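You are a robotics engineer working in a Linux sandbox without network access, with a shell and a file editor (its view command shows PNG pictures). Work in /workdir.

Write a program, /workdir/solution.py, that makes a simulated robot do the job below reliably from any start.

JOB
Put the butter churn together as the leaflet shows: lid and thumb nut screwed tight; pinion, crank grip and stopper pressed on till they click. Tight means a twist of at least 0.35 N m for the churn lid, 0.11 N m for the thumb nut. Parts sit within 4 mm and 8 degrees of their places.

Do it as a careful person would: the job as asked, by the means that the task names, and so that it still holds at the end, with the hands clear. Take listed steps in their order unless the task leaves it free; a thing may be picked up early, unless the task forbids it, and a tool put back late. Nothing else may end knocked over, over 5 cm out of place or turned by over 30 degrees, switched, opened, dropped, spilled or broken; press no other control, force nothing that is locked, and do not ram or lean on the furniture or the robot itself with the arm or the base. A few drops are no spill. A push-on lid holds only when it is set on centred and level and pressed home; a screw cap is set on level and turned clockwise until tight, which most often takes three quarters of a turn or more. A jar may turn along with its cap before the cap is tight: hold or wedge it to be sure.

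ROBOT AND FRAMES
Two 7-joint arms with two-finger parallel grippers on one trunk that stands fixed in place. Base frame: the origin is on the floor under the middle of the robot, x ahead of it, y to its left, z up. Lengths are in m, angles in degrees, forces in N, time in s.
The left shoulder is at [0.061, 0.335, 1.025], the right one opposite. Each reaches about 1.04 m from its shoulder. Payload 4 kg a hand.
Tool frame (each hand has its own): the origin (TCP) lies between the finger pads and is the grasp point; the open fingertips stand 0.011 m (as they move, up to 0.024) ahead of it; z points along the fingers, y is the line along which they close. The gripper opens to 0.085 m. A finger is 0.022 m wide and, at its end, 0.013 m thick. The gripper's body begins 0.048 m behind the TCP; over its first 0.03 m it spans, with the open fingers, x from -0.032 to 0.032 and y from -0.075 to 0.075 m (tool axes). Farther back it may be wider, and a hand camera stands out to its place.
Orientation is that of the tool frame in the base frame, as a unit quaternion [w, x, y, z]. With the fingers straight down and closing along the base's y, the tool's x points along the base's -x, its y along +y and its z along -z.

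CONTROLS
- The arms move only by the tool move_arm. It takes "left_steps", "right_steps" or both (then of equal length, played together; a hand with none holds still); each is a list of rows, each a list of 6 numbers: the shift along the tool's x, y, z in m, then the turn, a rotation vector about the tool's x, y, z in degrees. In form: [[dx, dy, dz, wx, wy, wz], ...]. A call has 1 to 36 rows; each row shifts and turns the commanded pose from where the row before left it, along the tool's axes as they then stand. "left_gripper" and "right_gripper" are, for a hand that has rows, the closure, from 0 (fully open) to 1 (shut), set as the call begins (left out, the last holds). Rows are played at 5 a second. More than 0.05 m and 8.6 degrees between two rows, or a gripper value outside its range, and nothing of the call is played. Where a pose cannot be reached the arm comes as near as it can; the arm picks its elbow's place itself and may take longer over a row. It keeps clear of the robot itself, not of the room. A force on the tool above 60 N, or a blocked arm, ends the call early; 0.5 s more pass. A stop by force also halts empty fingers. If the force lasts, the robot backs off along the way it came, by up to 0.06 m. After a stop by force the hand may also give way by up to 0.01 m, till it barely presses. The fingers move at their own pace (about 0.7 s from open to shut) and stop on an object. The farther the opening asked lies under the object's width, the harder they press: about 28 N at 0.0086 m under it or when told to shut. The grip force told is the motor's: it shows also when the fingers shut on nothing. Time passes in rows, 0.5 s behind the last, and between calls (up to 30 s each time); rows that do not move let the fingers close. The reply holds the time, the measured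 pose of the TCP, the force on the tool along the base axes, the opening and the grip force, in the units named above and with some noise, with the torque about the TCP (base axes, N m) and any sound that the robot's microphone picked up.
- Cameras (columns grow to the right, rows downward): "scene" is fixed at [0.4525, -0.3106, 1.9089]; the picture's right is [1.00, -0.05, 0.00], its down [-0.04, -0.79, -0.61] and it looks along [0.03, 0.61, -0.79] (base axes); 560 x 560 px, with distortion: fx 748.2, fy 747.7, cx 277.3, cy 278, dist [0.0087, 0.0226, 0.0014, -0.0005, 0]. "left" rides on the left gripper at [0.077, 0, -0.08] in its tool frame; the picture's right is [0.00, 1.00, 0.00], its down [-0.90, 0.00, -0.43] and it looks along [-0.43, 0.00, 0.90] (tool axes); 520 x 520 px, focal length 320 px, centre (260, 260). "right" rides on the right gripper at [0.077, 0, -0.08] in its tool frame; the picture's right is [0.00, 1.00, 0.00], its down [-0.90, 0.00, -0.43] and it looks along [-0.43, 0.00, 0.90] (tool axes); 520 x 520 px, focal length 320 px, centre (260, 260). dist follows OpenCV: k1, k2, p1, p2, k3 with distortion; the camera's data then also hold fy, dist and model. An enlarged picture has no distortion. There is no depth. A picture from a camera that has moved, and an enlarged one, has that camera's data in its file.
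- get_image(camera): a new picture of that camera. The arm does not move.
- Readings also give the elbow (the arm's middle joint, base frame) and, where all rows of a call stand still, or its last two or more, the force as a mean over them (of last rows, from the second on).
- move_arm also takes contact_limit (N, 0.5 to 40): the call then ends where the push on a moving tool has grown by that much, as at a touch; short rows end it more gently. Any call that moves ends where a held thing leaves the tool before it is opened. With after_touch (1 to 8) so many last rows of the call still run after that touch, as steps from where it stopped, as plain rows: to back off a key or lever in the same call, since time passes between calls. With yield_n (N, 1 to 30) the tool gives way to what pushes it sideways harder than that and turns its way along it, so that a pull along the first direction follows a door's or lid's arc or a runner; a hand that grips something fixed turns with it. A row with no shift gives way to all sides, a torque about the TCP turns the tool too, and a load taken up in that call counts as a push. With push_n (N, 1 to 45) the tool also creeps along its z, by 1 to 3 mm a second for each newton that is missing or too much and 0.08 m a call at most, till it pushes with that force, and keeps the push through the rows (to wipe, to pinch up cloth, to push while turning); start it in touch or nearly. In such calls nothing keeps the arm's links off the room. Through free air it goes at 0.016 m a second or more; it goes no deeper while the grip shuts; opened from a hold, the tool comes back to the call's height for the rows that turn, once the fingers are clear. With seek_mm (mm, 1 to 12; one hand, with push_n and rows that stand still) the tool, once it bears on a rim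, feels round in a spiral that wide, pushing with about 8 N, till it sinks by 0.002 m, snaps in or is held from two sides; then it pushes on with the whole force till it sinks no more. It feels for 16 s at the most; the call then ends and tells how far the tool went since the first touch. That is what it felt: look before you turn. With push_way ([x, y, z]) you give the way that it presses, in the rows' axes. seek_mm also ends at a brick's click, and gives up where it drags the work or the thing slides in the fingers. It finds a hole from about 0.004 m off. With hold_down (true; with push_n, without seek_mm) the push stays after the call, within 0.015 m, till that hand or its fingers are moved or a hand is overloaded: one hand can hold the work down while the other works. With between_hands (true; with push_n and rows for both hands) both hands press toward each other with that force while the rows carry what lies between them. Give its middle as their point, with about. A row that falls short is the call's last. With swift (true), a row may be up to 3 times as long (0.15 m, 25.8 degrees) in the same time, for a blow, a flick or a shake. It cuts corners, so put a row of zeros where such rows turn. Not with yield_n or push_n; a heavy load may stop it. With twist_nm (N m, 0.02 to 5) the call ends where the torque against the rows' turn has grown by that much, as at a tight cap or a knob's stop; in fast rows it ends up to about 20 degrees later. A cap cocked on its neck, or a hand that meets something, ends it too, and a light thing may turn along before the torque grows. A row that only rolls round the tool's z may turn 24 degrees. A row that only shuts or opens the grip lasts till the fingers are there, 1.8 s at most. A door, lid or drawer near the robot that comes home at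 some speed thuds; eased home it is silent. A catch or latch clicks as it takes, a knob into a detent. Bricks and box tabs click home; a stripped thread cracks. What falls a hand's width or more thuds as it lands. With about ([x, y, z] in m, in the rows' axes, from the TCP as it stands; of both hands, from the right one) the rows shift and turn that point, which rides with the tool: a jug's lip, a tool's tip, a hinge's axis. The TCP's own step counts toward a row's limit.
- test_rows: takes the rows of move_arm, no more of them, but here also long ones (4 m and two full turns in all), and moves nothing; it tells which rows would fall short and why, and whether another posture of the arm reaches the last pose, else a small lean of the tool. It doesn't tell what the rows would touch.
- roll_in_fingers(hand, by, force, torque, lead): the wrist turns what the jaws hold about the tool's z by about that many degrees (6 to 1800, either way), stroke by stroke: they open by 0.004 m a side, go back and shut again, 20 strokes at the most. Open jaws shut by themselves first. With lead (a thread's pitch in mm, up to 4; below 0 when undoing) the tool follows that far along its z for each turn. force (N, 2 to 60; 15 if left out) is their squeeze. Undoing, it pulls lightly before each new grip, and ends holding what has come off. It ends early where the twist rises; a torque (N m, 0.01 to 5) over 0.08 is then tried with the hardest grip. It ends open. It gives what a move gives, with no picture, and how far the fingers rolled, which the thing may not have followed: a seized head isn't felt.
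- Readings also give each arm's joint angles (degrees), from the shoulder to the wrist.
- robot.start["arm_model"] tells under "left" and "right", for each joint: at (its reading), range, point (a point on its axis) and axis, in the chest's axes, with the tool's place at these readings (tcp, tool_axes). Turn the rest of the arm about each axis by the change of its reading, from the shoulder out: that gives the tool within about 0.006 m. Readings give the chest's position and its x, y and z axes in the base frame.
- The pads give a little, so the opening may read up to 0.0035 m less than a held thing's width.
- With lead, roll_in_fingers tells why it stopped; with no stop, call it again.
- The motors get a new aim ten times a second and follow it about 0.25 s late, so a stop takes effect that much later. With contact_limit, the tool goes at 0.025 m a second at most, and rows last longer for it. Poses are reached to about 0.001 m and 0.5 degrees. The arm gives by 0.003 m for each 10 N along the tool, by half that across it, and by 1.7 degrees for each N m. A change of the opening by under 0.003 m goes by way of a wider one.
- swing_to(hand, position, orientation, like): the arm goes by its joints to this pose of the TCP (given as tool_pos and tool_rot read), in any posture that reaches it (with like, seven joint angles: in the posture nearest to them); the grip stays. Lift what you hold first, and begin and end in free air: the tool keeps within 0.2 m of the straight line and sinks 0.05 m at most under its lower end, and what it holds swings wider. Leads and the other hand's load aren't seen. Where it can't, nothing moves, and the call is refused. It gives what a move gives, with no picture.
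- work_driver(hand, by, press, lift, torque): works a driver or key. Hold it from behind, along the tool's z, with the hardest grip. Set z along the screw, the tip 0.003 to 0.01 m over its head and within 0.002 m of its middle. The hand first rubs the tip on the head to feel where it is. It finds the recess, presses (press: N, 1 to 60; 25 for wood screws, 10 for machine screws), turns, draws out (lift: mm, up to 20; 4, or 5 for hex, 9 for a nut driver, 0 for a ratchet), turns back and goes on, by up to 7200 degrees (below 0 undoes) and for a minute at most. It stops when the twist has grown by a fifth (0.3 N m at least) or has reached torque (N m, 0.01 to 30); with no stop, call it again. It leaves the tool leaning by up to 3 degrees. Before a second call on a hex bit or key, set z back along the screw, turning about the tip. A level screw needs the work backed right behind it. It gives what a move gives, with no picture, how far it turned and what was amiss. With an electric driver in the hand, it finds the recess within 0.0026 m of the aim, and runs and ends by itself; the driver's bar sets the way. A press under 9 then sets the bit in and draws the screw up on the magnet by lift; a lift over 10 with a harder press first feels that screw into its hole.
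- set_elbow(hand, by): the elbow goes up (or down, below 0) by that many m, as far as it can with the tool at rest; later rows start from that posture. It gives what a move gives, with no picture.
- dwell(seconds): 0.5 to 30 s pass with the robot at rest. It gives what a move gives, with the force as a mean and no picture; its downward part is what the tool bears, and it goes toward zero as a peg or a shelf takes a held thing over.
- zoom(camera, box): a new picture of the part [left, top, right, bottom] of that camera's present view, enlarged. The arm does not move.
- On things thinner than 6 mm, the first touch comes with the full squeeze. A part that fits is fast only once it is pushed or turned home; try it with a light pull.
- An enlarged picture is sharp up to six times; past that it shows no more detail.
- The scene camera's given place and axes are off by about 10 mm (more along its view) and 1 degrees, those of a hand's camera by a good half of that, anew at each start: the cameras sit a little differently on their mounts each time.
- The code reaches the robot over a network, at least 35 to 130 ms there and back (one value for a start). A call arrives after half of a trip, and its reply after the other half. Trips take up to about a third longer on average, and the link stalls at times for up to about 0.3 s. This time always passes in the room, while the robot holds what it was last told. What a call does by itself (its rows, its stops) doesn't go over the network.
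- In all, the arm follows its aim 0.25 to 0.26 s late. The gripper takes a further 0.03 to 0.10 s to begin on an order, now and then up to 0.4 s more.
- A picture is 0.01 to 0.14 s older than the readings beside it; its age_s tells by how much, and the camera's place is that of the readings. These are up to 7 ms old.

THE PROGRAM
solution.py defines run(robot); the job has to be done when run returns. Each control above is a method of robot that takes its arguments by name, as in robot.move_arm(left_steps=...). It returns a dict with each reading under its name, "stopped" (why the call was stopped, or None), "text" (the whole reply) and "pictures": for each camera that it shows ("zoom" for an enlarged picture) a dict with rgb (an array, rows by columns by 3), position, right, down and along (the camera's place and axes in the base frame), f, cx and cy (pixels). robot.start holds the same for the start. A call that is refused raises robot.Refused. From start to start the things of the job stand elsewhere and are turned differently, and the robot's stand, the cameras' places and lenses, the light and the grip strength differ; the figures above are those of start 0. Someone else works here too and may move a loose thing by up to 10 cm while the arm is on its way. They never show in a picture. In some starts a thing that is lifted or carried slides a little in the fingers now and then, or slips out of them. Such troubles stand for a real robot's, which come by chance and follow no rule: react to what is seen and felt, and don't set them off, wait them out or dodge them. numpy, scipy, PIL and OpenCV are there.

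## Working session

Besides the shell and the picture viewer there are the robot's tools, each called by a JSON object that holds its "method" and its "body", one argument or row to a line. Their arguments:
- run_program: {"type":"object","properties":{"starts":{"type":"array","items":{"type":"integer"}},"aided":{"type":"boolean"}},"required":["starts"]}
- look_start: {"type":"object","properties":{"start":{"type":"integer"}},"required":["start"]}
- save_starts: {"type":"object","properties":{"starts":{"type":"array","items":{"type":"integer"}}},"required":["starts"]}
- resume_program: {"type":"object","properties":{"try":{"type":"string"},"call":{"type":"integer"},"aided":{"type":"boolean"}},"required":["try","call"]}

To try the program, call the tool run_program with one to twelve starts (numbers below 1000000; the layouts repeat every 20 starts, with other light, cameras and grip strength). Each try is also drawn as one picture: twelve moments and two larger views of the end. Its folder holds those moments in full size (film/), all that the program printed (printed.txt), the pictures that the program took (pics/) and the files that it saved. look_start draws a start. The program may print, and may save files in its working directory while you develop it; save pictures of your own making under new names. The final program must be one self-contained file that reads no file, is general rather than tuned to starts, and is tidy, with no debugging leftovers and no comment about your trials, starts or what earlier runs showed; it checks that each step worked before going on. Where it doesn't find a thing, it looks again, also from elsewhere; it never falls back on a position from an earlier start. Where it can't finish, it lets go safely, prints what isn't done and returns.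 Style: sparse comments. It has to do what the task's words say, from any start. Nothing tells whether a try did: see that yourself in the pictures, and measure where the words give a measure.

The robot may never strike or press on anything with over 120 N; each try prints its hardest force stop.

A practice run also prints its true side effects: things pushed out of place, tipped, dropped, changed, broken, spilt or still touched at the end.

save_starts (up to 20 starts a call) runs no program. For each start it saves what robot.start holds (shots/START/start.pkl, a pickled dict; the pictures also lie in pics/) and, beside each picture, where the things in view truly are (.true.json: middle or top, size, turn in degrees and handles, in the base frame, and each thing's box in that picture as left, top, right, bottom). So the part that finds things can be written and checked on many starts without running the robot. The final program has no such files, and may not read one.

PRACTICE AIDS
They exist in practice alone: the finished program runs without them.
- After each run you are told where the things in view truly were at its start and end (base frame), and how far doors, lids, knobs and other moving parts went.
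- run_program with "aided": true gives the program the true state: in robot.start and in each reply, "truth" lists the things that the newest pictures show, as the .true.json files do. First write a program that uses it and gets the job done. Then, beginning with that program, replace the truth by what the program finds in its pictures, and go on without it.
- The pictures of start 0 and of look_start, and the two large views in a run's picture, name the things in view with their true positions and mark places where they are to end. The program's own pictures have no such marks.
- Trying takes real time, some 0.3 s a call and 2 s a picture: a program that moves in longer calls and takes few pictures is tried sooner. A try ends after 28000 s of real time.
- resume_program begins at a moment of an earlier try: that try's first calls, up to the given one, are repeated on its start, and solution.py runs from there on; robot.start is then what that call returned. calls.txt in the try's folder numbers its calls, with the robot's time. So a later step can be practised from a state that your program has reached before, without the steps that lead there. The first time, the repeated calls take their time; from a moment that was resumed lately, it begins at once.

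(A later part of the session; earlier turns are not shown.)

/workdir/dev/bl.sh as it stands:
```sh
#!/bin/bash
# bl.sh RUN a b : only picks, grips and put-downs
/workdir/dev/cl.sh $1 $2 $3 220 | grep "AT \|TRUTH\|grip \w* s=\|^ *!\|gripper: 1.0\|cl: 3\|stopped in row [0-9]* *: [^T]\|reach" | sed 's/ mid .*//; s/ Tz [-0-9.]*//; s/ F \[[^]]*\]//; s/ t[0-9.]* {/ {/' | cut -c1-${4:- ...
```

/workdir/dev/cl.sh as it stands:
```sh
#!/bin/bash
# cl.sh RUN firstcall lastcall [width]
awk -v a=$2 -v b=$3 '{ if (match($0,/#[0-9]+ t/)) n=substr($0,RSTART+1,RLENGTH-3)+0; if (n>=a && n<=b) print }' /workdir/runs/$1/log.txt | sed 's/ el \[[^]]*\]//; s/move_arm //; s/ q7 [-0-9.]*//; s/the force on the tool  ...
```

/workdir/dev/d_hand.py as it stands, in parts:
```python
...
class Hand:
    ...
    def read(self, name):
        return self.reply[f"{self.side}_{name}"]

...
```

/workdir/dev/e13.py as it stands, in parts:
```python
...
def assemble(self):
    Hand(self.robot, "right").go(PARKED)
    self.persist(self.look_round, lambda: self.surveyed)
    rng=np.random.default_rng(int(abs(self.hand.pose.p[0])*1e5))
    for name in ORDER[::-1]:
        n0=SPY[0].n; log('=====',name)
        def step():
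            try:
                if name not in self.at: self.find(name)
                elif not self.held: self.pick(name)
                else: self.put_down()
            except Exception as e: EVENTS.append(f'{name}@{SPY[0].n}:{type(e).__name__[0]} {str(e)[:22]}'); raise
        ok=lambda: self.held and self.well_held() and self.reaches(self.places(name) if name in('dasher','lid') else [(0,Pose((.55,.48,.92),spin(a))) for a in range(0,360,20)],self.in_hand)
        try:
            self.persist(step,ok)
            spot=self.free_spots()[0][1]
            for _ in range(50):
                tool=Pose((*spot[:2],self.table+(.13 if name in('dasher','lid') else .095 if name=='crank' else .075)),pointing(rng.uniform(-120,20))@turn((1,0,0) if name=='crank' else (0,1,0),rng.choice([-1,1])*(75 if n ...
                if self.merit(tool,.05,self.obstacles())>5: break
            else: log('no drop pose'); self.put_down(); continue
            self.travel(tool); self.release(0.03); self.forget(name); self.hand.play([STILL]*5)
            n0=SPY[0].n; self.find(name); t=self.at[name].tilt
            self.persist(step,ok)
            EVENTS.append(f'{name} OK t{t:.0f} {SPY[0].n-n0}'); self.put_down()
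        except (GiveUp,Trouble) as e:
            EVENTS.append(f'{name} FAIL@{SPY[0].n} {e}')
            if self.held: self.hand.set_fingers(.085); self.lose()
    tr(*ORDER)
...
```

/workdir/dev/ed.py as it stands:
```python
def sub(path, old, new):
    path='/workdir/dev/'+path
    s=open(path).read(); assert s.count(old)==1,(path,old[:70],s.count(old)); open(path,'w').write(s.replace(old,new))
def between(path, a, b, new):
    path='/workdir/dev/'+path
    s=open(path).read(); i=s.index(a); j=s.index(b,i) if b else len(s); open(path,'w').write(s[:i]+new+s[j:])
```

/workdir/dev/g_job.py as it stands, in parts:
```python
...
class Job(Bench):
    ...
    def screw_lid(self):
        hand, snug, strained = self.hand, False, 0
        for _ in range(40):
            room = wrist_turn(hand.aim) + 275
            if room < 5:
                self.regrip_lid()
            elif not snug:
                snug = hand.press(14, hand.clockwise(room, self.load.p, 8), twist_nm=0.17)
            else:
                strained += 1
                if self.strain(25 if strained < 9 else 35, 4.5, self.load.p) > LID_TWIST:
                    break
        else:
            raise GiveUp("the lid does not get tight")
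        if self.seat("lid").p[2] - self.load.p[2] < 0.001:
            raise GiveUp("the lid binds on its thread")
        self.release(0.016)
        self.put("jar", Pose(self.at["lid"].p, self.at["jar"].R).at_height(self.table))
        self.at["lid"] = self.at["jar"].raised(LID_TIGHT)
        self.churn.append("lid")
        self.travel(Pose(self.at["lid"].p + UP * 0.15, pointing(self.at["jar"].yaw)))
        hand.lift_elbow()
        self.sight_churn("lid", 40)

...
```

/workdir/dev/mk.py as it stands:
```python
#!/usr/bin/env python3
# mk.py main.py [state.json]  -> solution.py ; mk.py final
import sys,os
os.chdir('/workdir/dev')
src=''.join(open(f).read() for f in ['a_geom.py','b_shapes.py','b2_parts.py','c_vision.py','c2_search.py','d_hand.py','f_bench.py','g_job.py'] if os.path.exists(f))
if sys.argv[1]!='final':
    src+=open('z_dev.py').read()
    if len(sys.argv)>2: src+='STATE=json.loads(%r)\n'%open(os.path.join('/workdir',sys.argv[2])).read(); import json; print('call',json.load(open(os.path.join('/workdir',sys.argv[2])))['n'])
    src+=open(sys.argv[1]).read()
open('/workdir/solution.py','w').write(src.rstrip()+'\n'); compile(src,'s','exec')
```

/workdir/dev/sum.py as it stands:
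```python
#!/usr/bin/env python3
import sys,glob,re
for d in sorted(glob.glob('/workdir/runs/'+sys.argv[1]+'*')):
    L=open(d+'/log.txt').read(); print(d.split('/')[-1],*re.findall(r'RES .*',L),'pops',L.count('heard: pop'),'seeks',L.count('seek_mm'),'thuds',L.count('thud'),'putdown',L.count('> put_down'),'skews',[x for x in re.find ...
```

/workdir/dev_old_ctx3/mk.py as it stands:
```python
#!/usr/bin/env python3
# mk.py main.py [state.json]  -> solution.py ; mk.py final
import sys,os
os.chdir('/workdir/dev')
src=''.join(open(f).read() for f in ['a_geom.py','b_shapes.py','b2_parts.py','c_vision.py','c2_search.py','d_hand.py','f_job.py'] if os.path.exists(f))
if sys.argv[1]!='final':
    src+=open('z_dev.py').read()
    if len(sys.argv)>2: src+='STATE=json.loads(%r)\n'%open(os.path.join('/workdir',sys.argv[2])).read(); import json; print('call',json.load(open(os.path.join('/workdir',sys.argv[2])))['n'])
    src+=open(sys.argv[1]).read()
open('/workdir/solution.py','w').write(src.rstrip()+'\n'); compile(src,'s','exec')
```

{"method": "run_program", "body": {
  "starts": [84,85,86,87,88,89,90,91],
  "aided": true
}}

```text
start 84: the program ran to its end; ended at 705 s after 365 calls; force stops 0; side effects: none; picture: runs/038_start84/film.png
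truly, at the start (base frame, m): churn jar middle [0.562, 0.542, 0.802], turned -17.0 degrees; churn dasher middle [0.425, 0.644, 0.829], turned 74.0 degrees; shaft bush middle [0.358, 0.429, 0.75], turned 74.0 degrees; drive gear middle [0.299, 0.68, 0.752], turned 55.0 degrees; churn crank middle [0.561, 0.274, 0.756], turned 3.0 degrees; churn lid middle [0.681, 0.406, 0.782], turned -34.0 degrees; pinion gear middle [0.429, 0.482, 0.75], turned 82.0 degrees; thumb nut middle [0.734, 0.306, 0.751], turned 8.0 degrees; crank grip middle [0.66, 0.157, 0.762], turned 79.0 degrees; stopper middle [0.327, 0.612, 0.754], turned 32.0 degrees; dasher block middle [0.425, 0.644, 0.754], turned 74.0 degrees
truly, at the end (base frame, m): churn jar middle [0.57, 0.547, 0.802], turned -26.0 degrees; churn dasher middle [0.594, 0.536, 0.828], turned 44.0 degrees; shaft bush middle [0.594, 0.536, 0.883], turned 73.0 degrees; drive gear middle [0.628, 0.523, 0.906], turned 9.0 degrees; churn crank middle [0.655, 0.511, 0.934], turned -24.0 degrees; churn lid middle [0.594, 0.536, 0.896], turned -21.0 degrees; pinion gear middle [0.594, 0.536, 0.904], turned 103.0 degrees; thumb nut middle [0.627, 0.523, 0.942], turned -120.0 degrees; crank grip middle [0.683, 0.499, 0.951], turned 99.0 degrees; stopper middle [0.562, 0.548, 0.885], turned 1.0 degrees; dasher block middle [0.425, 0.644, 0.754], turned 74.0 degrees
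The churn is put together.
pinion@171:L it left the fingers; grip@322:T it is not where it was

start 85: the program ran to its end; ended at 693 s after 340 calls; force stops 0; side effects: none; picture: runs/038_start85/film.png
truly, at the start (base frame, m): churn jar middle [0.577, 0.522, 0.802], turned -26.0 degrees; churn dasher middle [0.409, 0.611, 0.829], turned 72.0 degrees; shaft bush middle [0.459, 0.426, 0.75], turned 28.0 degrees; drive gear middle [0.305, 0.648, 0.752], turned 33.0 degrees; churn crank middle [0.539, 0.301, 0.756], turned -50.0 degrees; churn lid middle [0.683, 0.368, 0.782], turned -27.0 degrees; pinion gear middle [0.349, 0.521, 0.75], turned 49.0 degrees; thumb nut middle [0.61, 0.241, 0.751], turned 29.0 degrees; crank grip middle [0.82, 0.335, 0.762], turned 49.0 degrees; stopper middle [0.328, 0.719, 0.754], turned 75.0 degrees; dasher block middle [0.409, 0.611, 0.754], turned 72.0 degrees
truly, at the end (base frame, m): churn jar middle [0.584, 0.53, 0.802], turned -35.0 degrees; churn dasher middle [0.605, 0.514, 0.828], turned 75.0 degrees; shaft bush middle [0.605, 0.514, 0.883], turned 40.0 degrees; drive gear middle [0.635, 0.495, 0.906], turned -8.0 degrees; churn crank middle [0.661, 0.477, 0.934], turned -36.0 degrees; churn lid middle [0.605, 0.514, 0.896], turned -33.0 degrees; pinion gear middle [0.605, 0.514, 0.904], turned 39.0 degrees; thumb nut middle [0.636, 0.495, 0.942], turned -78.0 degrees; crank grip middle [0.685, 0.459, 0.951], turned 55.0 degrees; stopper middle [0.577, 0.533, 0.885], turned -149.0 degrees; dasher block middle [0.408, 0.61, 0.754], turned 72.0 degrees
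The churn is put together.
dasher@73:L the fingers are empty; dasher@74:L it left the fingers; dasher@75:L it left the fingers; stopper@285:L it left the fingers

start 86: the program ran to its end; ended at 770 s after 389 calls; force stops 0; side effects: none; picture: runs/038_start86/film.png
truly, at the start (base frame, m): churn jar middle [0.5, 0.509, 0.802], turned -45.0 degrees; churn dasher middle [0.527, 0.688, 0.829], turned 25.0 degrees; shaft bush middle [0.421, 0.4, 0.75], turned 36.0 degrees; drive gear middle [0.394, 0.639, 0.752], turned 78.0 degrees; churn crank middle [0.58, 0.294, 0.756], turned -39.0 degrees; churn lid middle [0.708, 0.418, 0.782], turned -22.0 degrees; pinion gear middle [0.326, 0.54, 0.75], turned 72.0 degrees; thumb nut middle [0.527, 0.251, 0.751], turned 47.0 degrees; crank grip middle [0.785, 0.32, 0.762], turned 28.0 degrees; stopper middle [0.337, 0.677, 0.754], turned 66.0 degrees; dasher block middle [0.527, 0.688, 0.754], turned 25.0 degrees
truly, at the end (base frame, m): churn jar middle [0.505, 0.515, 0.802], turned -47.0 degrees; churn dasher middle [0.524, 0.496, 0.828], turned 23.0 degrees; shaft bush middle [0.524, 0.495, 0.883], turned 105.0 degrees; drive gear middle [0.549, 0.471, 0.906], turned 55.0 degrees; churn crank middle [0.573, 0.451, 0.934], turned -42.0 degrees; churn lid middle [0.524, 0.495, 0.896], turned -43.0 degrees; pinion gear middle [0.524, 0.496, 0.904], turned 38.0 degrees; thumb nut middle [0.55, 0.471, 0.942], turned -52.0 degrees; crank grip middle [0.596, 0.43, 0.951], turned 35.0 degrees; stopper middle [0.499, 0.519, 0.885], turned 13.0 degrees
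The churn is put together.
dasher@105:L the fingers are empty; dasher@106:L it left the fingers; crank@230:L it left the fingers; nut@289:T the fingers missed it; nut@292:T it is not where it was

start 87: the program ran to its end; ended at 615 s after 297 calls; force stops 0; side effects: none; picture: runs/038_start87/film.png
truly, at the start (base frame, m): churn jar middle [0.54, 0.548, 0.802], turned -22.0 degrees; churn dasher middle [0.459, 0.704, 0.829], turned 24.0 degrees; shaft bush middle [0.462, 0.422, 0.75], turned 14.0 degrees; drive gear middle [0.26, 0.608, 0.752], turned 49.0 degrees; churn crank middle [0.549, 0.286, 0.756], turned -43.0 degrees; churn lid middle [0.713, 0.402, 0.782], turned -20.0 degrees; pinion gear middle [0.298, 0.48, 0.75], turned 33.0 degrees; thumb nut middle [0.624, 0.327, 0.751], turned 79.0 degrees; crank grip middle [0.81, 0.301, 0.762], turned 76.0 degrees; stopper middle [0.358, 0.729, 0.754], turned 54.0 degrees; dasher block middle [0.459, 0.704, 0.754], turned 24.0 degrees
truly, at the end (base frame, m): churn jar middle [0.548, 0.556, 0.802], turned -28.0 degrees; churn dasher middle [0.572, 0.543, 0.828], turned 1.0 degrees; shaft bush middle [0.572, 0.543, 0.883], turned 21.0 degrees; drive gear middle [0.605, 0.529, 0.906], turned 16.0 degrees; churn crank middle [0.633, 0.518, 0.934], turned -23.0 degrees; churn lid middle [0.572, 0.543, 0.896], turned -24.0 degrees; pinion gear middle [0.572, 0.543, 0.904], turned 32.0 degrees; thumb nut middle [0.605, 0.529, 0.942], turned -28.0 degrees; crank grip middle [0.661, 0.506, 0.951], turned 82.0 degrees; stopper middle [0.541, 0.557, 0.885], turned 20.0 degrees
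The churn is put together.
crank@175:T it is not where it was

start 88: the program ran to its end; ended at 605 s after 280 calls; force stops 0; side effects: none; picture: runs/038_start88/film.png
truly, at the start (base frame, m): churn jar middle [0.551, 0.511, 0.802], turned -21.0 degrees; churn dasher middle [0.444, 0.679, 0.829], turned 41.0 degrees; shaft bush middle [0.344, 0.449, 0.75], turned 15.0 degrees; drive gear middle [0.309, 0.644, 0.752], turned 23.0 degrees; churn crank middle [0.485, 0.312, 0.756], turned -21.0 degrees; churn lid middle [0.678, 0.367, 0.782], turned 3.0 degrees; pinion gear middle [0.404, 0.586, 0.75], turned 19.0 degrees; thumb nut middle [0.585, 0.275, 0.751], turned 50.0 degrees; crank grip middle [0.783, 0.302, 0.762], turned 41.0 degrees; stopper middle [0.334, 0.731, 0.754], turned 74.0 degrees; dasher block middle [0.444, 0.679, 0.754], turned 41.0 degrees; churn leaflet middle [0.666, 0.752, 0.873], turned -57.0 degrees
truly, at the end (base frame, m): churn jar middle [0.557, 0.512, 0.802], turned -25.0 degrees; churn dasher middle [0.581, 0.501, 0.828], turned 16.0 degrees; shaft bush middle [0.581, 0.501, 0.883], turned 11.0 degrees; drive gear middle [0.614, 0.485, 0.906], turned -14.0 degrees; churn crank middle [0.641, 0.471, 0.934], turned -28.0 degrees; churn lid middle [0.581, 0.501, 0.896], turned -26.0 degrees; pinion gear middle [0.581, 0.501, 0.904], turned -5.0 degrees; thumb nut middle [0.614, 0.486, 0.942], turned -54.0 degrees; crank grip middle [0.668, 0.457, 0.951], turned 55.0 degrees; stopper middle [0.55, 0.516, 0.885], turned 30.0 degrees
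The churn is put together.

start 89: the program ran to its end; ended at 621 s after 282 calls; force stops 0; side effects: none; picture: runs/038_start89/film.png
truly, at the start (base frame, m): churn jar middle [0.566, 0.522, 0.802], turned -57.0 degrees; churn dasher middle [0.426, 0.667, 0.829], turned 71.0 degrees; shaft bush middle [0.413, 0.554, 0.75], turned 51.0 degrees; drive gear middle [0.271, 0.625, 0.752], turned 43.0 degrees; churn crank middle [0.475, 0.358, 0.756], turned -34.0 degrees; churn lid middle [0.694, 0.343, 0.782], turned -5.0 degrees; pinion gear middle [0.416, 0.497, 0.75], turned 29.0 degrees; thumb nut middle [0.587, 0.222, 0.751], turned 35.0 degrees; crank grip middle [0.823, 0.304, 0.762], turned 22.0 degrees; stopper middle [0.39, 0.785, 0.754], turned 9.0 degrees; dasher block middle [0.426, 0.667, 0.754], turned 71.0 degrees
truly, at the end (base frame, m): churn jar middle [0.568, 0.522, 0.802], turned -55.0 degrees; churn dasher middle [0.583, 0.5, 0.828], turned 54.0 degrees; shaft bush middle [0.583, 0.5, 0.883], turned 46.0 degrees; drive gear middle [0.602, 0.47, 0.906], turned 9.0 degrees; churn crank middle [0.621, 0.445, 0.934], turned -56.0 degrees; churn lid middle [0.583, 0.5, 0.896], turned -56.0 degrees; pinion gear middle [0.583, 0.5, 0.904], turned 11.0 degrees; thumb nut middle [0.603, 0.47, 0.942], turned -59.0 degrees; crank grip middle [0.638, 0.42, 0.951], turned 24.0 degrees; stopper middle [0.564, 0.528, 0.885], turned -56.0 degrees; dasher block middle [0.426, 0.667, 0.754], turned 71.0 degrees
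The churn is put together.

start 90: the program ran to its end; ended at 598 s after 283 calls; force stops 0; side effects: none; picture: runs/038_start90/film.png
truly, at the start (base frame, m): churn jar middle [0.562, 0.515, 0.802], turned -22.0 degrees; churn dasher middle [0.382, 0.588, 0.829], turned 64.0 degrees; shaft bush middle [0.425, 0.47, 0.75], turned 60.0 degrees; drive gear middle [0.287, 0.715, 0.752], turned 40.0 degrees; churn crank middle [0.471, 0.373, 0.756], turned -35.0 degrees; churn lid middle [0.687, 0.361, 0.782], turned -20.0 degrees; pinion gear middle [0.312, 0.634, 0.75], turned 38.0 degrees; thumb nut middle [0.654, 0.244, 0.751], turned 68.0 degrees; crank grip middle [0.618, 0.206, 0.762], turned 23.0 degrees; stopper middle [0.479, 0.684, 0.754], turned 15.0 degrees; dasher block middle [0.382, 0.588, 0.754], turned 64.0 degrees; churn leaflet middle [0.679, 0.695, 0.873], turned -46.0 degrees
truly, at the end (base frame, m): churn jar middle [0.566, 0.521, 0.802], turned -33.0 degrees; churn dasher middle [0.589, 0.506, 0.828], turned 28.0 degrees; shaft bush middle [0.589, 0.506, 0.883], turned 30.0 degrees; drive gear middle [0.619, 0.487, 0.906], turned -11.0 degrees; churn crank middle [0.644, 0.47, 0.934], turned -35.0 degrees; churn lid middle [0.589, 0.507, 0.896], turned -33.0 degrees; pinion gear middle [0.589, 0.506, 0.904], turned 3.0 degrees; thumb nut middle [0.619, 0.487, 0.942], turned 22.0 degrees; crank grip middle [0.669, 0.452, 0.951], turned 50.0 degrees; stopper middle [0.56, 0.525, 0.885], turned -18.0 degrees; dasher block middle [0.382, 0.588, 0.754], turned 64.0 degrees
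The churn is put together.

start 91: the program ran to its end; ended at 640 s after 299 calls; force stops 0; side effects: none; picture: runs/038_start91/film.png
truly, at the start (base frame, m): churn jar middle [0.579, 0.514, 0.802], turned -38.0 degrees; churn dasher middle [0.437, 0.593, 0.829], turned 42.0 degrees; shaft bush middle [0.459, 0.49, 0.75], turned 18.0 degrees; drive gear middle [0.32, 0.637, 0.752], turned 66.0 degrees; churn crank middle [0.465, 0.374, 0.756], turned -42.0 degrees; churn lid middle [0.707, 0.355, 0.782], turned 3.0 degrees; pinion gear middle [0.307, 0.545, 0.75], turned 66.0 degrees; thumb nut middle [0.621, 0.277, 0.751], turned 54.0 degrees; crank grip middle [0.589, 0.205, 0.762], turned 70.0 degrees; stopper middle [0.372, 0.57, 0.754], turned 41.0 degrees; dasher block middle [0.437, 0.593, 0.754], turned 42.0 degrees
truly, at the end (base frame, m): churn jar middle [0.589, 0.521, 0.802], turned -47.0 degrees; churn dasher middle [0.608, 0.501, 0.828], turned 21.0 degrees; shaft bush middle [0.608, 0.502, 0.883], turned -25.0 degrees; drive gear middle [0.634, 0.478, 0.906], turned 29.0 degrees; churn crank middle [0.657, 0.457, 0.934], turned -42.0 degrees; churn lid middle [0.607, 0.501, 0.896], turned -43.0 degrees; pinion gear middle [0.608, 0.501, 0.904], turned 40.0 degrees; thumb nut middle [0.634, 0.477, 0.942], turned -47.0 degrees; crank grip middle [0.679, 0.436, 0.951], turned 86.0 degrees; stopper middle [0.582, 0.524, 0.885], turned -2.0 degrees; dasher block middle [0.437, 0.593, 0.754], turned 42.0 degrees
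The churn is put together.
crank@179:T it is not where it was
```

```bash
cd /workdir && dev/sum.py 038; dev/cl.sh 038_start85 70 95 170 | grep -v "locate.*s=0.[0-3]" | head -40; dev/bl.sh 038_start85 284 330 | head -30; dev/bl.sh 038_start84 170 215 | head -30
```

```text
038_start84 RES 298 MB 68 s pops 0 seeks 0 thuds 0 putdown 3 skews [('pinion', '0.84', '69.5'), ('grip', '0.58', '8.2'), ('grip', '0.62', '8.2'), ('grip', '0.61', '8.2')]
038_start85 RES 287 MB 102 s pops 0 seeks 0 thuds 0 putdown 2 skews [('grip', '0.61', '16.3'), ('grip', '0.63', '15.8'), ('grip', '0.62', '15.6'), ('stopper', '0.67', '71.1'), ('stopper', '0.77', '37.0')]
038_start86 RES 292 MB 133 s pops 0 seeks 0 thuds 0 putdown 2 skews [('crank', '0.54', '126.8'), ('crank', '0.67', '58.4'), ('grip', '0.66', '8.3'), ('grip', '0.67', '8.3'), ('grip', '0.67', '8.3')]
038_start87 RES 291 MB 81 s pops 0 seeks 0 thuds 0 putdown 0 skews [('grip', '0.65', '8.2'), ('grip', '0.67', '8.3'), ('grip', '0.64', '8.3')]
038_start88 RES 284 MB 53 s pops 0 seeks 0 thuds 0 putdown 0 skews [('grip', '0.63', '8.2'), ('grip', '0.63', '8.1'), ('grip', '0.64', '8.1')]
038_start89 RES 286 MB 56 s pops 0 seeks 0 thuds 0 putdown 0 skews [('grip', '0.65', '16.1'), ('grip', '0.67', '16.0'), ('grip', '0.66', '16.1')]
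038_start90 RES 282 MB 62 s pops 0 seeks 0 thuds 0 putdown 0 skews []
038_start91 RES 288 MB 83 s pops 0 seeks 0 thuds 0 putdown 0 skews []
 #70 t90.4 {3, cl: 6} (408.9,610.5,942.4 yaw -0.2 tilt 0.2) F [-0.6, 0.3, -0.4] Tz -0.07 w 0.0297
 #71 t92.9 {10, cl: 6} (408.4,610.2,902.7 yaw -0.2 tilt 0.2) F [-0.9, 0.3, 0.0] Tz 0.0 w 0.0297
 #72 t94.1 {1, gripper: 1.0} (408.5,610.3,902.9 yaw -0.2 tilt 0.3) F [0.0, 0.5, 0.0] Tz 0.0 w 0.0075
 #73 t95.7 {5} (409.1,610.5,933.7 yaw -0.2 tilt 0.3) F [-0.6, -0.1, 3.1] Tz -0.02 w 0.0001
 grip dasher s=0.62 skew 0.3 (0.8,0.3,-154.4 yaw -17.7 tilt 0.3) True
! pick Lost('the fingers are empty')
> find dasher
 > search dasher
  #74 t96.4 {3} (409.2,610.6,933.8 yaw -0.2 tilt 0.3) F [-0.3, 1.0, 0.3] Tz 0.04 w 0.0001 stopped in row 1 : the held thing left the tool; the commanded pose is now the m
  TRUTH churn dasher [0.409, 0.61, 0.829] 75.0 tilt 0 [0.748, 0.91]
 ! search Lost('it left the fingers')
! find Lost('it left the fingers')
> find dasher
 > search dasher
  #75 t97.3 {3} (408.7,610.4,944.0 yaw -0.2 tilt 0.3) F [-0.1, -1.1, 1.4] Tz -0.05 w 0.0001 stopped in row 2 : the held thing left the tool; the commanded pose is now the
  TRUTH churn dasher [0.408, 0.609, 0.829] 75.0 tilt 1 [0.748, 0.91]
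 ! search Lost('it left the fingers')
! find Lost('it left the fingers')
> find dasher
 > search dasher
  #76 t98.5 {3} (408.6,610.6,960.0 yaw -0.2 tilt 0.3) F [-0.1, -0.7, -0.2] Tz 0.0 w 0.0001
  #77 t100.5 {7, gripper: 0.0} (428.0,617.4,1049.8 yaw 18.4 tilt 0.3) F [-0.6, -0.2, 0.2] Tz -0.02 w 0.0849
  locate dasher Fit(408.8,610.3,747.7 yaw -14.5 tilt 0.5) s=0.63
  scan dasher:0.63@408,610,t0#80
  AT dasher (408.8,610.3,747.7 yaw -14.5 tilt 0.5) mid [0.4081 0.6102 0.8287]
  TRUTH churn dasher [0.408, 0.61, 0.829] 75.0 tilt 0 [0.748, 0.91]
 < search [] 
> pick dasher
 #82 t124.8 {11, gripper: 0.647} (406.8,610.3,961.1 yaw -29.9 tilt 0.2) F [-0.2, -0.2, 0.6] Tz 0.03 w 0.0294
 locate dasher Fit(410.0,609.0,747.4 yaw -14.4 tilt 0.6) s=0.59
 locate dasher Fit(409.8,609.0,747.6 yaw -14.4 tilt 0.5) s=0.59
 AT dasher (409.8,609.0,747.6 yaw -14.4 tilt 0.5) mid [0.4091 0.6093 0.8286]
 TRUTH churn dasher [0.408, 0.61, 0.829] 75.0 tilt 0 [0.748, 0.91]
 #84 t135.2 {3, cl: 6} (408.3,609.3,941.1 yaw -29.9 tilt 0.2) F [0.2, -0.1, 0.7] Tz -0.03 w 0.0294
 #85 t137.7 {10, cl: 6} (408.6,609.5,901.3 yaw -29.9 tilt 0.2) F [0.8, -0.7, 0.6] Tz -0.02 w 0.0294
 #86 t138.9 {1, gripper: 1.0} (408.5,609.4,901.3 yaw -29.9 tilt 0.8) F [-0.8, 0.6, 0.0] Tz -0.01 w 0.0076
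 #87 t140.5 {5} (408.3,609.1,931.5 yaw -29.9 tilt 0.8) F [0.1, 0.1, -0.9] Tz -0.01 w 0.0076
 grip dasher s=0.55 skew 0.4 (0.4,-0.0,-152.9 yaw 15.3 tilt 0.4) True
> set_on dasher
 #89 t145.6 {16} (636.1,496.1,1042.9 yaw -21.6 tilt 0.3) F [-0.9, 0.3, 0.0] Tz -0.01 w 0.0076
 #285 {26} (408.4,658.0,832.0 yaw 6.7 tilt 0.4) w 0.0001 stopped in row 7 : the held thing left the tool; the commanded pose is no
! set_on Lost('it left the fingers')
  AT stopper (314.0,705.9,749.3 yaw -135.6 tilt 89.9)
  TRUTH stopper [0.305, 0.696, 0.751] 134.0 tilt 90 [0.736, 0.765]
 AT stopper (314.4,704.4,750.3 yaw -137.1 tilt 89.5)
 TRUTH stopper [0.305, 0.696, 0.751] 134.0 tilt 90 [0.736, 0.765]
 #303 {1, gripper: 1.0} (297.5,688.5,768.7 yaw -136.8 tilt 20.0) w 0.0205
 grip stopper s=0.67 skew 71.1 (-16.3,0.1,-25.7 yaw 0.3 tilt 71.1) False
 #307 {11, cl: 3} (428.8,492.2,770.8 yaw -60.6 tilt 18.7) w 0.0208 stopped in row 10 : TOUCH
 AT stopper (416.3,512.6,750.0 yaw -45.0 tilt 89.8)
 TRUTH stopper [0.424, 0.501, 0.75] -150.0 tilt 90 [0.736, 0.765]
 #314 {1, gripper: 1.0} (431.6,485.9,765.4 yaw -59.9 tilt 52.3) w 0.0209
 grip stopper s=0.77 skew 37.0 (-6.2,0.2,-33.8 yaw -0.4 tilt 37.0) False
 #318 {11, cl: 3} (571.1,347.9,770.9 yaw -30.3 tilt 37.2) w 0.0209 Q5 -111.2 stopped in row 11 : TOUCH
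 AT stopper (583.5,339.7,740.5 yaw -0.5 tilt 0.0)
 TRUTH stopper [0.584, 0.34, 0.754] -178.0 tilt 0 [0.74, 0.768]
 #325 {1, gripper: 1.0} (583.2,340.0,776.1 yaw -40.1 tilt 0.0) w 0.0208
 grip stopper s=0.76 skew 0.1 (0.9,0.2,-36.0 yaw 39.6 tilt 0.1) True
 grip stopper s=0.74 skew 0.5 (1.2,0.2,-36.4 yaw 39.6 tilt 0.5) True
 #171 {17} (501.8,489.7,896.2 yaw -6.8 tilt 0.3) w 0.0 stopped in row 7 : the held thing left the tool; the commanded pose is now 
! set_on Lost('it left the fingers')
  AT pinion (424.6,403.0,750.1 yaw 171.5 tilt 90.2)
  TRUTH pinion gear [0.426, 0.415, 0.749] -10.0 tilt 90 [0.738, 0.761]
 AT pinion (424.9,402.8,749.8 yaw 168.6 tilt 89.4)
 TRUTH pinion gear [0.426, 0.415, 0.749] -10.0 tilt 90 [0.738, 0.761]
 #180 {1, gripper: 1.0} (428.4,422.5,767.8 yaw -99.9 tilt 19.9) w 0.0187
 grip pinion s=0.84 skew 69.5 (11.3,0.3,-24.0 yaw -134.6 tilt 69.5) False
 #184 {11, cl: 3} (449.9,424.2,765.7 yaw -45.2 tilt 53.7) w 0.0187 stopped in row 11 : TOUCH
 AT pinion (443.0,432.2,740.6 yaw -19.0 tilt 0.0)
 TRUTH pinion gear [0.442, 0.434, 0.75] 124.0 tilt 0 [0.74, 0.76]
 #191 {1, gripper: 1.0} (443.1,432.1,772.6 yaw -30.0 tilt 0.1) w 0.0187
 grip pinion s=0.78 skew 0.3 (-1.5,0.3,-32.8 yaw 10.2 tilt 0.3) True
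 grip pinion s=0.79 skew 0.2 (-1.2,0.2,-33.1 yaw 10.0 tilt 0.2) True
 grip pinion s=0.81 skew 0.5 (-1.3,0.3,-33.1 yaw 9.9 tilt 0.5) True
 TRUTH churn jar [0.563, 0.54, 0.802] -16.0 tilt 0 [0.74, 0.865]
 TRUTH pinion gear [0.589, 0.533, 0.904] 112.0 tilt 0 [0.894, 0.914]
 AT gear (299.0,678.2,740.5 yaw -0.6 tilt 0.0)
 TRUTH drive gear [0.299, 0.68, 0.752] 55.0 tilt 0 [0.74, 0.765]
 #210 {1, gripper: 1.0} (298.7,677.2,776.7 yaw 20.1 tilt 0.3) w 0.0207
 grip gear s=0.81 skew 0.3 (1.4,0.2,-37.4 yaw -19.7 tilt 0.3) True
 grip gear s=0.86 skew 0.5 (1.8,0.1,-37.8 yaw -19.8 tilt 0.5) True
```

```bash
cd /workdir && python3 - <<'E'
exec(open('/workdir/dev/ed.py').read())
sub('g_job.py','''        for _ in range(40):
            if done() or len(troubles) > 9:''','''        for _ in range(50):
            if done() or len(troubles) > 13:''')
E
python3 dev/mk.py e0.py; rm -rf runs/03*/pics
```

```text
(no output)
```

{"method": "run_program", "body": {
  "starts": [92,93,94,95,96,97,98,99],
  "aided": true
}}

```text
start 92: the program ran to its end; ended at 642 s after 308 calls; force stops 0; side effects: none; picture: runs/039_start92/film.png
truly, at the start (base frame, m): churn jar middle [0.483, 0.508, 0.802], turned -36.0 degrees; churn dasher middle [0.451, 0.698, 0.829], turned 68.0 degrees; shaft bush middle [0.349, 0.447, 0.75], turned 69.0 degrees; drive gear middle [0.242, 0.561, 0.752], turned 51.0 degrees; churn crank middle [0.562, 0.341, 0.756], turned -55.0 degrees; churn lid middle [0.698, 0.417, 0.782], turned -35.0 degrees; pinion gear middle [0.309, 0.531, 0.75], turned 9.0 degrees; thumb nut middle [0.642, 0.264, 0.751], turned 31.0 degrees; crank grip middle [0.636, 0.187, 0.762], turned 42.0 degrees; stopper middle [0.369, 0.611, 0.754], turned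 44.0 degrees; dasher block middle [0.451, 0.698, 0.754], turned 68.0 degrees
truly, at the end (base frame, m): churn jar middle [0.484, 0.505, 0.802], turned -37.0 degrees; churn dasher middle [0.505, 0.489, 0.828], turned 45.0 degrees; shaft bush middle [0.505, 0.489, 0.883], turned -6.0 degrees; drive gear middle [0.533, 0.467, 0.906], turned 11.0 degrees; churn crank middle [0.556, 0.447, 0.934], turned -41.0 degrees; churn lid middle [0.505, 0.489, 0.896], turned -38.0 degrees; pinion gear middle [0.505, 0.489, 0.904], turned -38.0 degrees; thumb nut middle [0.533, 0.467, 0.942], turned -71.0 degrees; crank grip middle [0.579, 0.427, 0.951], turned 71.0 degrees; stopper middle [0.478, 0.51, 0.885], turned -3.0 degrees
The churn is put together.
bush@112:T the fingers missed it; bush@115:T it is not where it was

start 93: the program ran to its end; ended at 587 s after 275 calls; force stops 0; side effects: none; picture: runs/039_start93/film.png
truly, at the start (base frame, m): churn jar middle [0.535, 0.504, 0.802], turned -31.0 degrees; churn dasher middle [0.431, 0.663, 0.829], turned 17.0 degrees; shaft bush middle [0.362, 0.416, 0.75], turned 52.0 degrees; drive gear middle [0.361, 0.601, 0.752], turned 43.0 degrees; churn crank middle [0.446, 0.369, 0.756], turned -50.0 degrees; churn lid middle [0.68, 0.384, 0.782], turned -36.0 degrees; pinion gear middle [0.329, 0.521, 0.75], turned 37.0 degrees; thumb nut middle [0.603, 0.23, 0.751], turned 82.0 degrees; crank grip middle [0.783, 0.247, 0.762], turned 18.0 degrees; stopper middle [0.305, 0.657, 0.754], turned 62.0 degrees; dasher block middle [0.431, 0.663, 0.754], turned 17.0 degrees
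truly, at the end (base frame, m): churn jar middle [0.543, 0.502, 0.802], turned -45.0 degrees; churn dasher middle [0.562, 0.483, 0.828], turned -15.0 degrees; shaft bush middle [0.562, 0.483, 0.883], turned 48.0 degrees; drive gear middle [0.589, 0.458, 0.906], turned 8.0 degrees; churn crank middle [0.611, 0.438, 0.934], turned -44.0 degrees; churn lid middle [0.562, 0.483, 0.896], turned -42.0 degrees; pinion gear middle [0.562, 0.483, 0.904], turned 24.0 degrees; thumb nut middle [0.589, 0.459, 0.942], turned -23.0 degrees; crank grip middle [0.633, 0.417, 0.951], turned 35.0 degrees; stopper middle [0.537, 0.506, 0.885], turned 11.0 degrees; dasher block middle [0.431, 0.662, 0.754], turned 17.0 degrees
The churn is put together.

start 94: the program ran to its end; ended at 584 s after 291 calls; force stops 0; side effects: none; picture: runs/039_start94/film.png
truly, at the start (base frame, m): churn jar middle [0.538, 0.544, 0.802], turned -23.0 degrees; churn dasher middle [0.403, 0.639, 0.829], turned 50.0 degrees; shaft bush middle [0.389, 0.528, 0.75], turned 39.0 degrees; drive gear middle [0.281, 0.589, 0.752], turned 37.0 degrees; churn crank middle [0.481, 0.319, 0.756], turned -32.0 degrees; churn lid middle [0.691, 0.356, 0.782], turned -23.0 degrees; pinion gear middle [0.432, 0.481, 0.75], turned 23.0 degrees; thumb nut middle [0.562, 0.294, 0.751], turned 55.0 degrees; crank grip middle [0.78, 0.287, 0.762], turned 18.0 degrees; stopper middle [0.285, 0.668, 0.754], turned 50.0 degrees; dasher block middle [0.403, 0.639, 0.754], turned 50.0 degrees; churn leaflet middle [0.8, 0.599, 0.873], turned -37.0 degrees
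truly, at the end (base frame, m): churn jar middle [0.538, 0.547, 0.802], turned -25.0 degrees; churn dasher middle [0.562, 0.536, 0.828], turned 25.0 degrees; shaft bush middle [0.562, 0.535, 0.883], turned 30.0 degrees; drive gear middle [0.594, 0.521, 0.906], turned 1.0 degrees; churn crank middle [0.622, 0.509, 0.934], turned -23.0 degrees; churn lid middle [0.562, 0.536, 0.896], turned -24.0 degrees; pinion gear middle [0.562, 0.536, 0.904], turned 31.0 degrees; thumb nut middle [0.594, 0.521, 0.942], turned -59.0 degrees; crank grip middle [0.65, 0.497, 0.951], turned 33.0 degrees; stopper middle [0.531, 0.55, 0.885], turned 6.0 degrees; dasher block middle [0.403, 0.639, 0.754], turned 51.0 degrees
The churn is put together.

start 95: the program ran to its end; ended at 611 s after 283 calls; force stops 0; side effects: none; picture: runs/039_start95/film.png
truly, at the start (base frame, m): churn jar middle [0.52, 0.503, 0.802], turned -17.0 degrees; churn dasher middle [0.458, 0.659, 0.829], turned 42.0 degrees; shaft bush middle [0.344, 0.557, 0.75], turned 47.0 degrees; drive gear middle [0.372, 0.627, 0.752], turned 52.0 degrees; churn crank middle [0.616, 0.344, 0.756], turned -54.0 degrees; churn lid middle [0.753, 0.417, 0.782], turned 10.0 degrees; pinion gear middle [0.334, 0.457, 0.75], turned 41.0 degrees; thumb nut middle [0.614, 0.239, 0.751], turned 51.0 degrees; crank grip middle [0.739, 0.22, 0.762], turned 27.0 degrees; stopper middle [0.329, 0.685, 0.754], turned 81.0 degrees; dasher block middle [0.458, 0.659, 0.754], turned 42.0 degrees; churn leaflet middle [0.666, 0.772, 0.873], turned -44.0 degrees
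truly, at the end (base frame, m): churn jar middle [0.526, 0.504, 0.802], turned -20.0 degrees; churn dasher middle [0.551, 0.495, 0.828], turned 22.0 degrees; shaft bush middle [0.551, 0.495, 0.883], turned 30.0 degrees; drive gear middle [0.585, 0.485, 0.906], turned 29.0 degrees; churn crank middle [0.614, 0.475, 0.934], turned -18.0 degrees; churn lid middle [0.551, 0.495, 0.896], turned -17.0 degrees; pinion gear middle [0.551, 0.495, 0.904], turned 58.0 degrees; thumb nut middle [0.585, 0.484, 0.942], turned -41.0 degrees; crank grip middle [0.643, 0.465, 0.951], turned 48.0 degrees; stopper middle [0.518, 0.505, 0.885], turned 55.0 degrees; dasher block middle [0.458, 0.659, 0.754], turned 42.0 degrees
The churn is put together.

start 96: the program ran to its end; ended at 713 s after 348 calls; force stops 0; side effects: none; picture: runs/039_start96/film.png
truly, at the start (base frame, m): churn jar middle [0.513, 0.526, 0.802], turned -60.0 degrees; churn dasher middle [0.402, 0.619, 0.829], turned 49.0 degrees; shaft bush middle [0.422, 0.459, 0.75], turned 71.0 degrees; drive gear middle [0.283, 0.602, 0.752], turned 24.0 degrees; churn crank middle [0.511, 0.282, 0.756], turned -34.0 degrees; churn lid middle [0.668, 0.368, 0.782], turned -56.0 degrees; pinion gear middle [0.379, 0.423, 0.75], turned 39.0 degrees; thumb nut middle [0.664, 0.237, 0.751], turned 66.0 degrees; crank grip middle [0.638, 0.162, 0.762], turned 82.0 degrees; stopper middle [0.36, 0.702, 0.754], turned 63.0 degrees; dasher block middle [0.402, 0.619, 0.754], turned 49.0 degrees
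truly, at the end (base frame, m): churn jar middle [0.519, 0.525, 0.802], turned -66.0 degrees; churn dasher middle [0.53, 0.501, 0.828], turned 22.0 degrees; shaft bush middle [0.53, 0.501, 0.883], turned 52.0 degrees; drive gear middle [0.546, 0.469, 0.906], turned -32.0 degrees; churn crank middle [0.559, 0.442, 0.934], turned -64.0 degrees; churn lid middle [0.53, 0.501, 0.896], turned -64.0 degrees; pinion gear middle [0.53, 0.501, 0.904], turned 12.0 degrees; thumb nut middle [0.546, 0.469, 0.942], turned -25.0 degrees; crank grip middle [0.573, 0.414, 0.951], turned 108.0 degrees; stopper middle [0.515, 0.531, 0.885], turned -10.0 degrees; dasher block middle [0.402, 0.619, 0.754], turned 49.0 degrees
The churn is put together.
lid@121:L it left the fingers

start 97: the program ran to its end; ended at 628 s after 316 calls; force stops 0; side effects: none; picture: runs/039_start97/film.png
truly, at the start (base frame, m): churn jar middle [0.579, 0.514, 0.802], turned -51.0 degrees; churn dasher middle [0.457, 0.612, 0.829], turned 77.0 degrees; shaft bush middle [0.388, 0.464, 0.75], turned 43.0 degrees; drive gear middle [0.292, 0.626, 0.752], turned 31.0 degrees; churn crank middle [0.444, 0.4, 0.756], turned -39.0 degrees; churn lid middle [0.682, 0.381, 0.782], turned -36.0 degrees; pinion gear middle [0.36, 0.656, 0.75], turned 61.0 degrees; thumb nut middle [0.659, 0.268, 0.751], turned 62.0 degrees; crank grip middle [0.701, 0.159, 0.762], turned 50.0 degrees; stopper middle [0.396, 0.722, 0.754], turned 50.0 degrees; dasher block middle [0.457, 0.612, 0.754], turned 77.0 degrees
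truly, at the end (base frame, m): churn jar middle [0.586, 0.518, 0.802], turned -58.0 degrees; churn dasher middle [0.6, 0.495, 0.828], turned 51.0 degrees; shaft bush middle [0.6, 0.496, 0.883], turned 18.0 degrees; drive gear middle [0.62, 0.466, 0.906], turned -17.0 degrees; churn crank middle [0.637, 0.44, 0.934], turned -58.0 degrees; churn lid middle [0.6, 0.495, 0.896], turned -55.0 degrees; pinion gear middle [0.6, 0.495, 0.904], turned 6.0 degrees; thumb nut middle [0.62, 0.466, 0.942], turned -53.0 degrees; crank grip middle [0.653, 0.414, 0.951], turned 73.0 degrees; stopper middle [0.581, 0.523, 0.885], turned -16.0 degrees; dasher block middle [0.457, 0.612, 0.754], turned 77.0 degrees
The churn is put together.

start 98: the program ran to its end; ended at 621 s after 303 calls; force stops 0; side effects: none; picture: runs/039_start98/film.png
truly, at the start (base frame, m): churn jar middle [0.548, 0.502, 0.802], turned -38.0 degrees; churn dasher middle [0.384, 0.6, 0.829], turned 65.0 degrees; shaft bush middle [0.407, 0.444, 0.75], turned 12.0 degrees; drive gear middle [0.226, 0.617, 0.752], turned 68.0 degrees; churn crank middle [0.483, 0.377, 0.756], turned -32.0 degrees; churn lid middle [0.699, 0.403, 0.782], turned -30.0 degrees; pinion gear middle [0.302, 0.521, 0.75], turned 12.0 degrees; thumb nut middle [0.664, 0.303, 0.751], turned 52.0 degrees; crank grip middle [0.574, 0.263, 0.762], turned 67.0 degrees; stopper middle [0.41, 0.691, 0.754], turned 70.0 degrees; dasher block middle [0.384, 0.6, 0.754], turned 65.0 degrees
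truly, at the end (base frame, m): churn jar middle [0.553, 0.503, 0.802], turned -47.0 degrees; churn dasher middle [0.572, 0.483, 0.828], turned 33.0 degrees; shaft bush middle [0.572, 0.483, 0.883], turned 18.0 degrees; drive gear middle [0.597, 0.458, 0.906], turned 8.0 degrees; churn crank middle [0.618, 0.436, 0.934], turned -47.0 degrees; churn lid middle [0.572, 0.483, 0.896], turned -44.0 degrees; pinion gear middle [0.572, 0.483, 0.904], turned -54.0 degrees; thumb nut middle [0.597, 0.458, 0.942], turned -71.0 degrees; crank grip middle [0.639, 0.414, 0.951], turned 81.0 degrees; stopper middle [0.547, 0.507, 0.885], turned 16.0 degrees; dasher block middle [0.384, 0.6, 0.754], turned 65.0 degrees
The churn is put together.
bush@138:T it does not go on

start 99: the program ran to its end; ended at 770 s after 385 calls; force stops 0; side effects: none; picture: runs/039_start99/film.png
truly, at the start (base frame, m): churn jar middle [0.53, 0.545, 0.802], turned -56.0 degrees; churn dasher middle [0.457, 0.681, 0.829], turned 34.0 degrees; shaft bush middle [0.399, 0.464, 0.75], turned 71.0 degrees; drive gear middle [0.253, 0.634, 0.752], turned 75.0 degrees; churn crank middle [0.512, 0.306, 0.756], turned -54.0 degrees; churn lid middle [0.693, 0.347, 0.782], turned -12.0 degrees; pinion gear middle [0.382, 0.541, 0.75], turned 78.0 degrees; thumb nut middle [0.594, 0.26, 0.751], turned 48.0 degrees; crank grip middle [0.66, 0.181, 0.762], turned 16.0 degrees; stopper middle [0.317, 0.674, 0.754], turned 66.0 degrees
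truly, at the end (base frame, m): churn jar middle [0.536, 0.544, 0.802], turned -57.0 degrees; churn dasher middle [0.551, 0.522, 0.828], turned 14.0 degrees; shaft bush middle [0.551, 0.522, 0.883], turned 45.0 degrees; drive gear middle [0.571, 0.493, 0.906], turned 29.0 degrees; churn crank middle [0.59, 0.469, 0.934], turned -51.0 degrees; churn lid middle [0.551, 0.522, 0.896], turned -56.0 degrees; pinion gear middle [0.551, 0.522, 0.904], turned 36.0 degrees; thumb nut middle [0.571, 0.492, 0.942], turned -50.0 degrees; crank grip middle [0.61, 0.445, 0.951], turned 155.0 degrees; stopper middle [0.532, 0.55, 0.885], turned 0.0 degrees
The churn is put together.
grip@249:T it does not click; grip@261:T it does not click; grip@273:T it does not click; grip@286:T it does not click; grip@298:T it does not click; grip@310:T it does not click; grip@322:T it does not click; grip@334:T it does not click; grip@346:T it does not click
```

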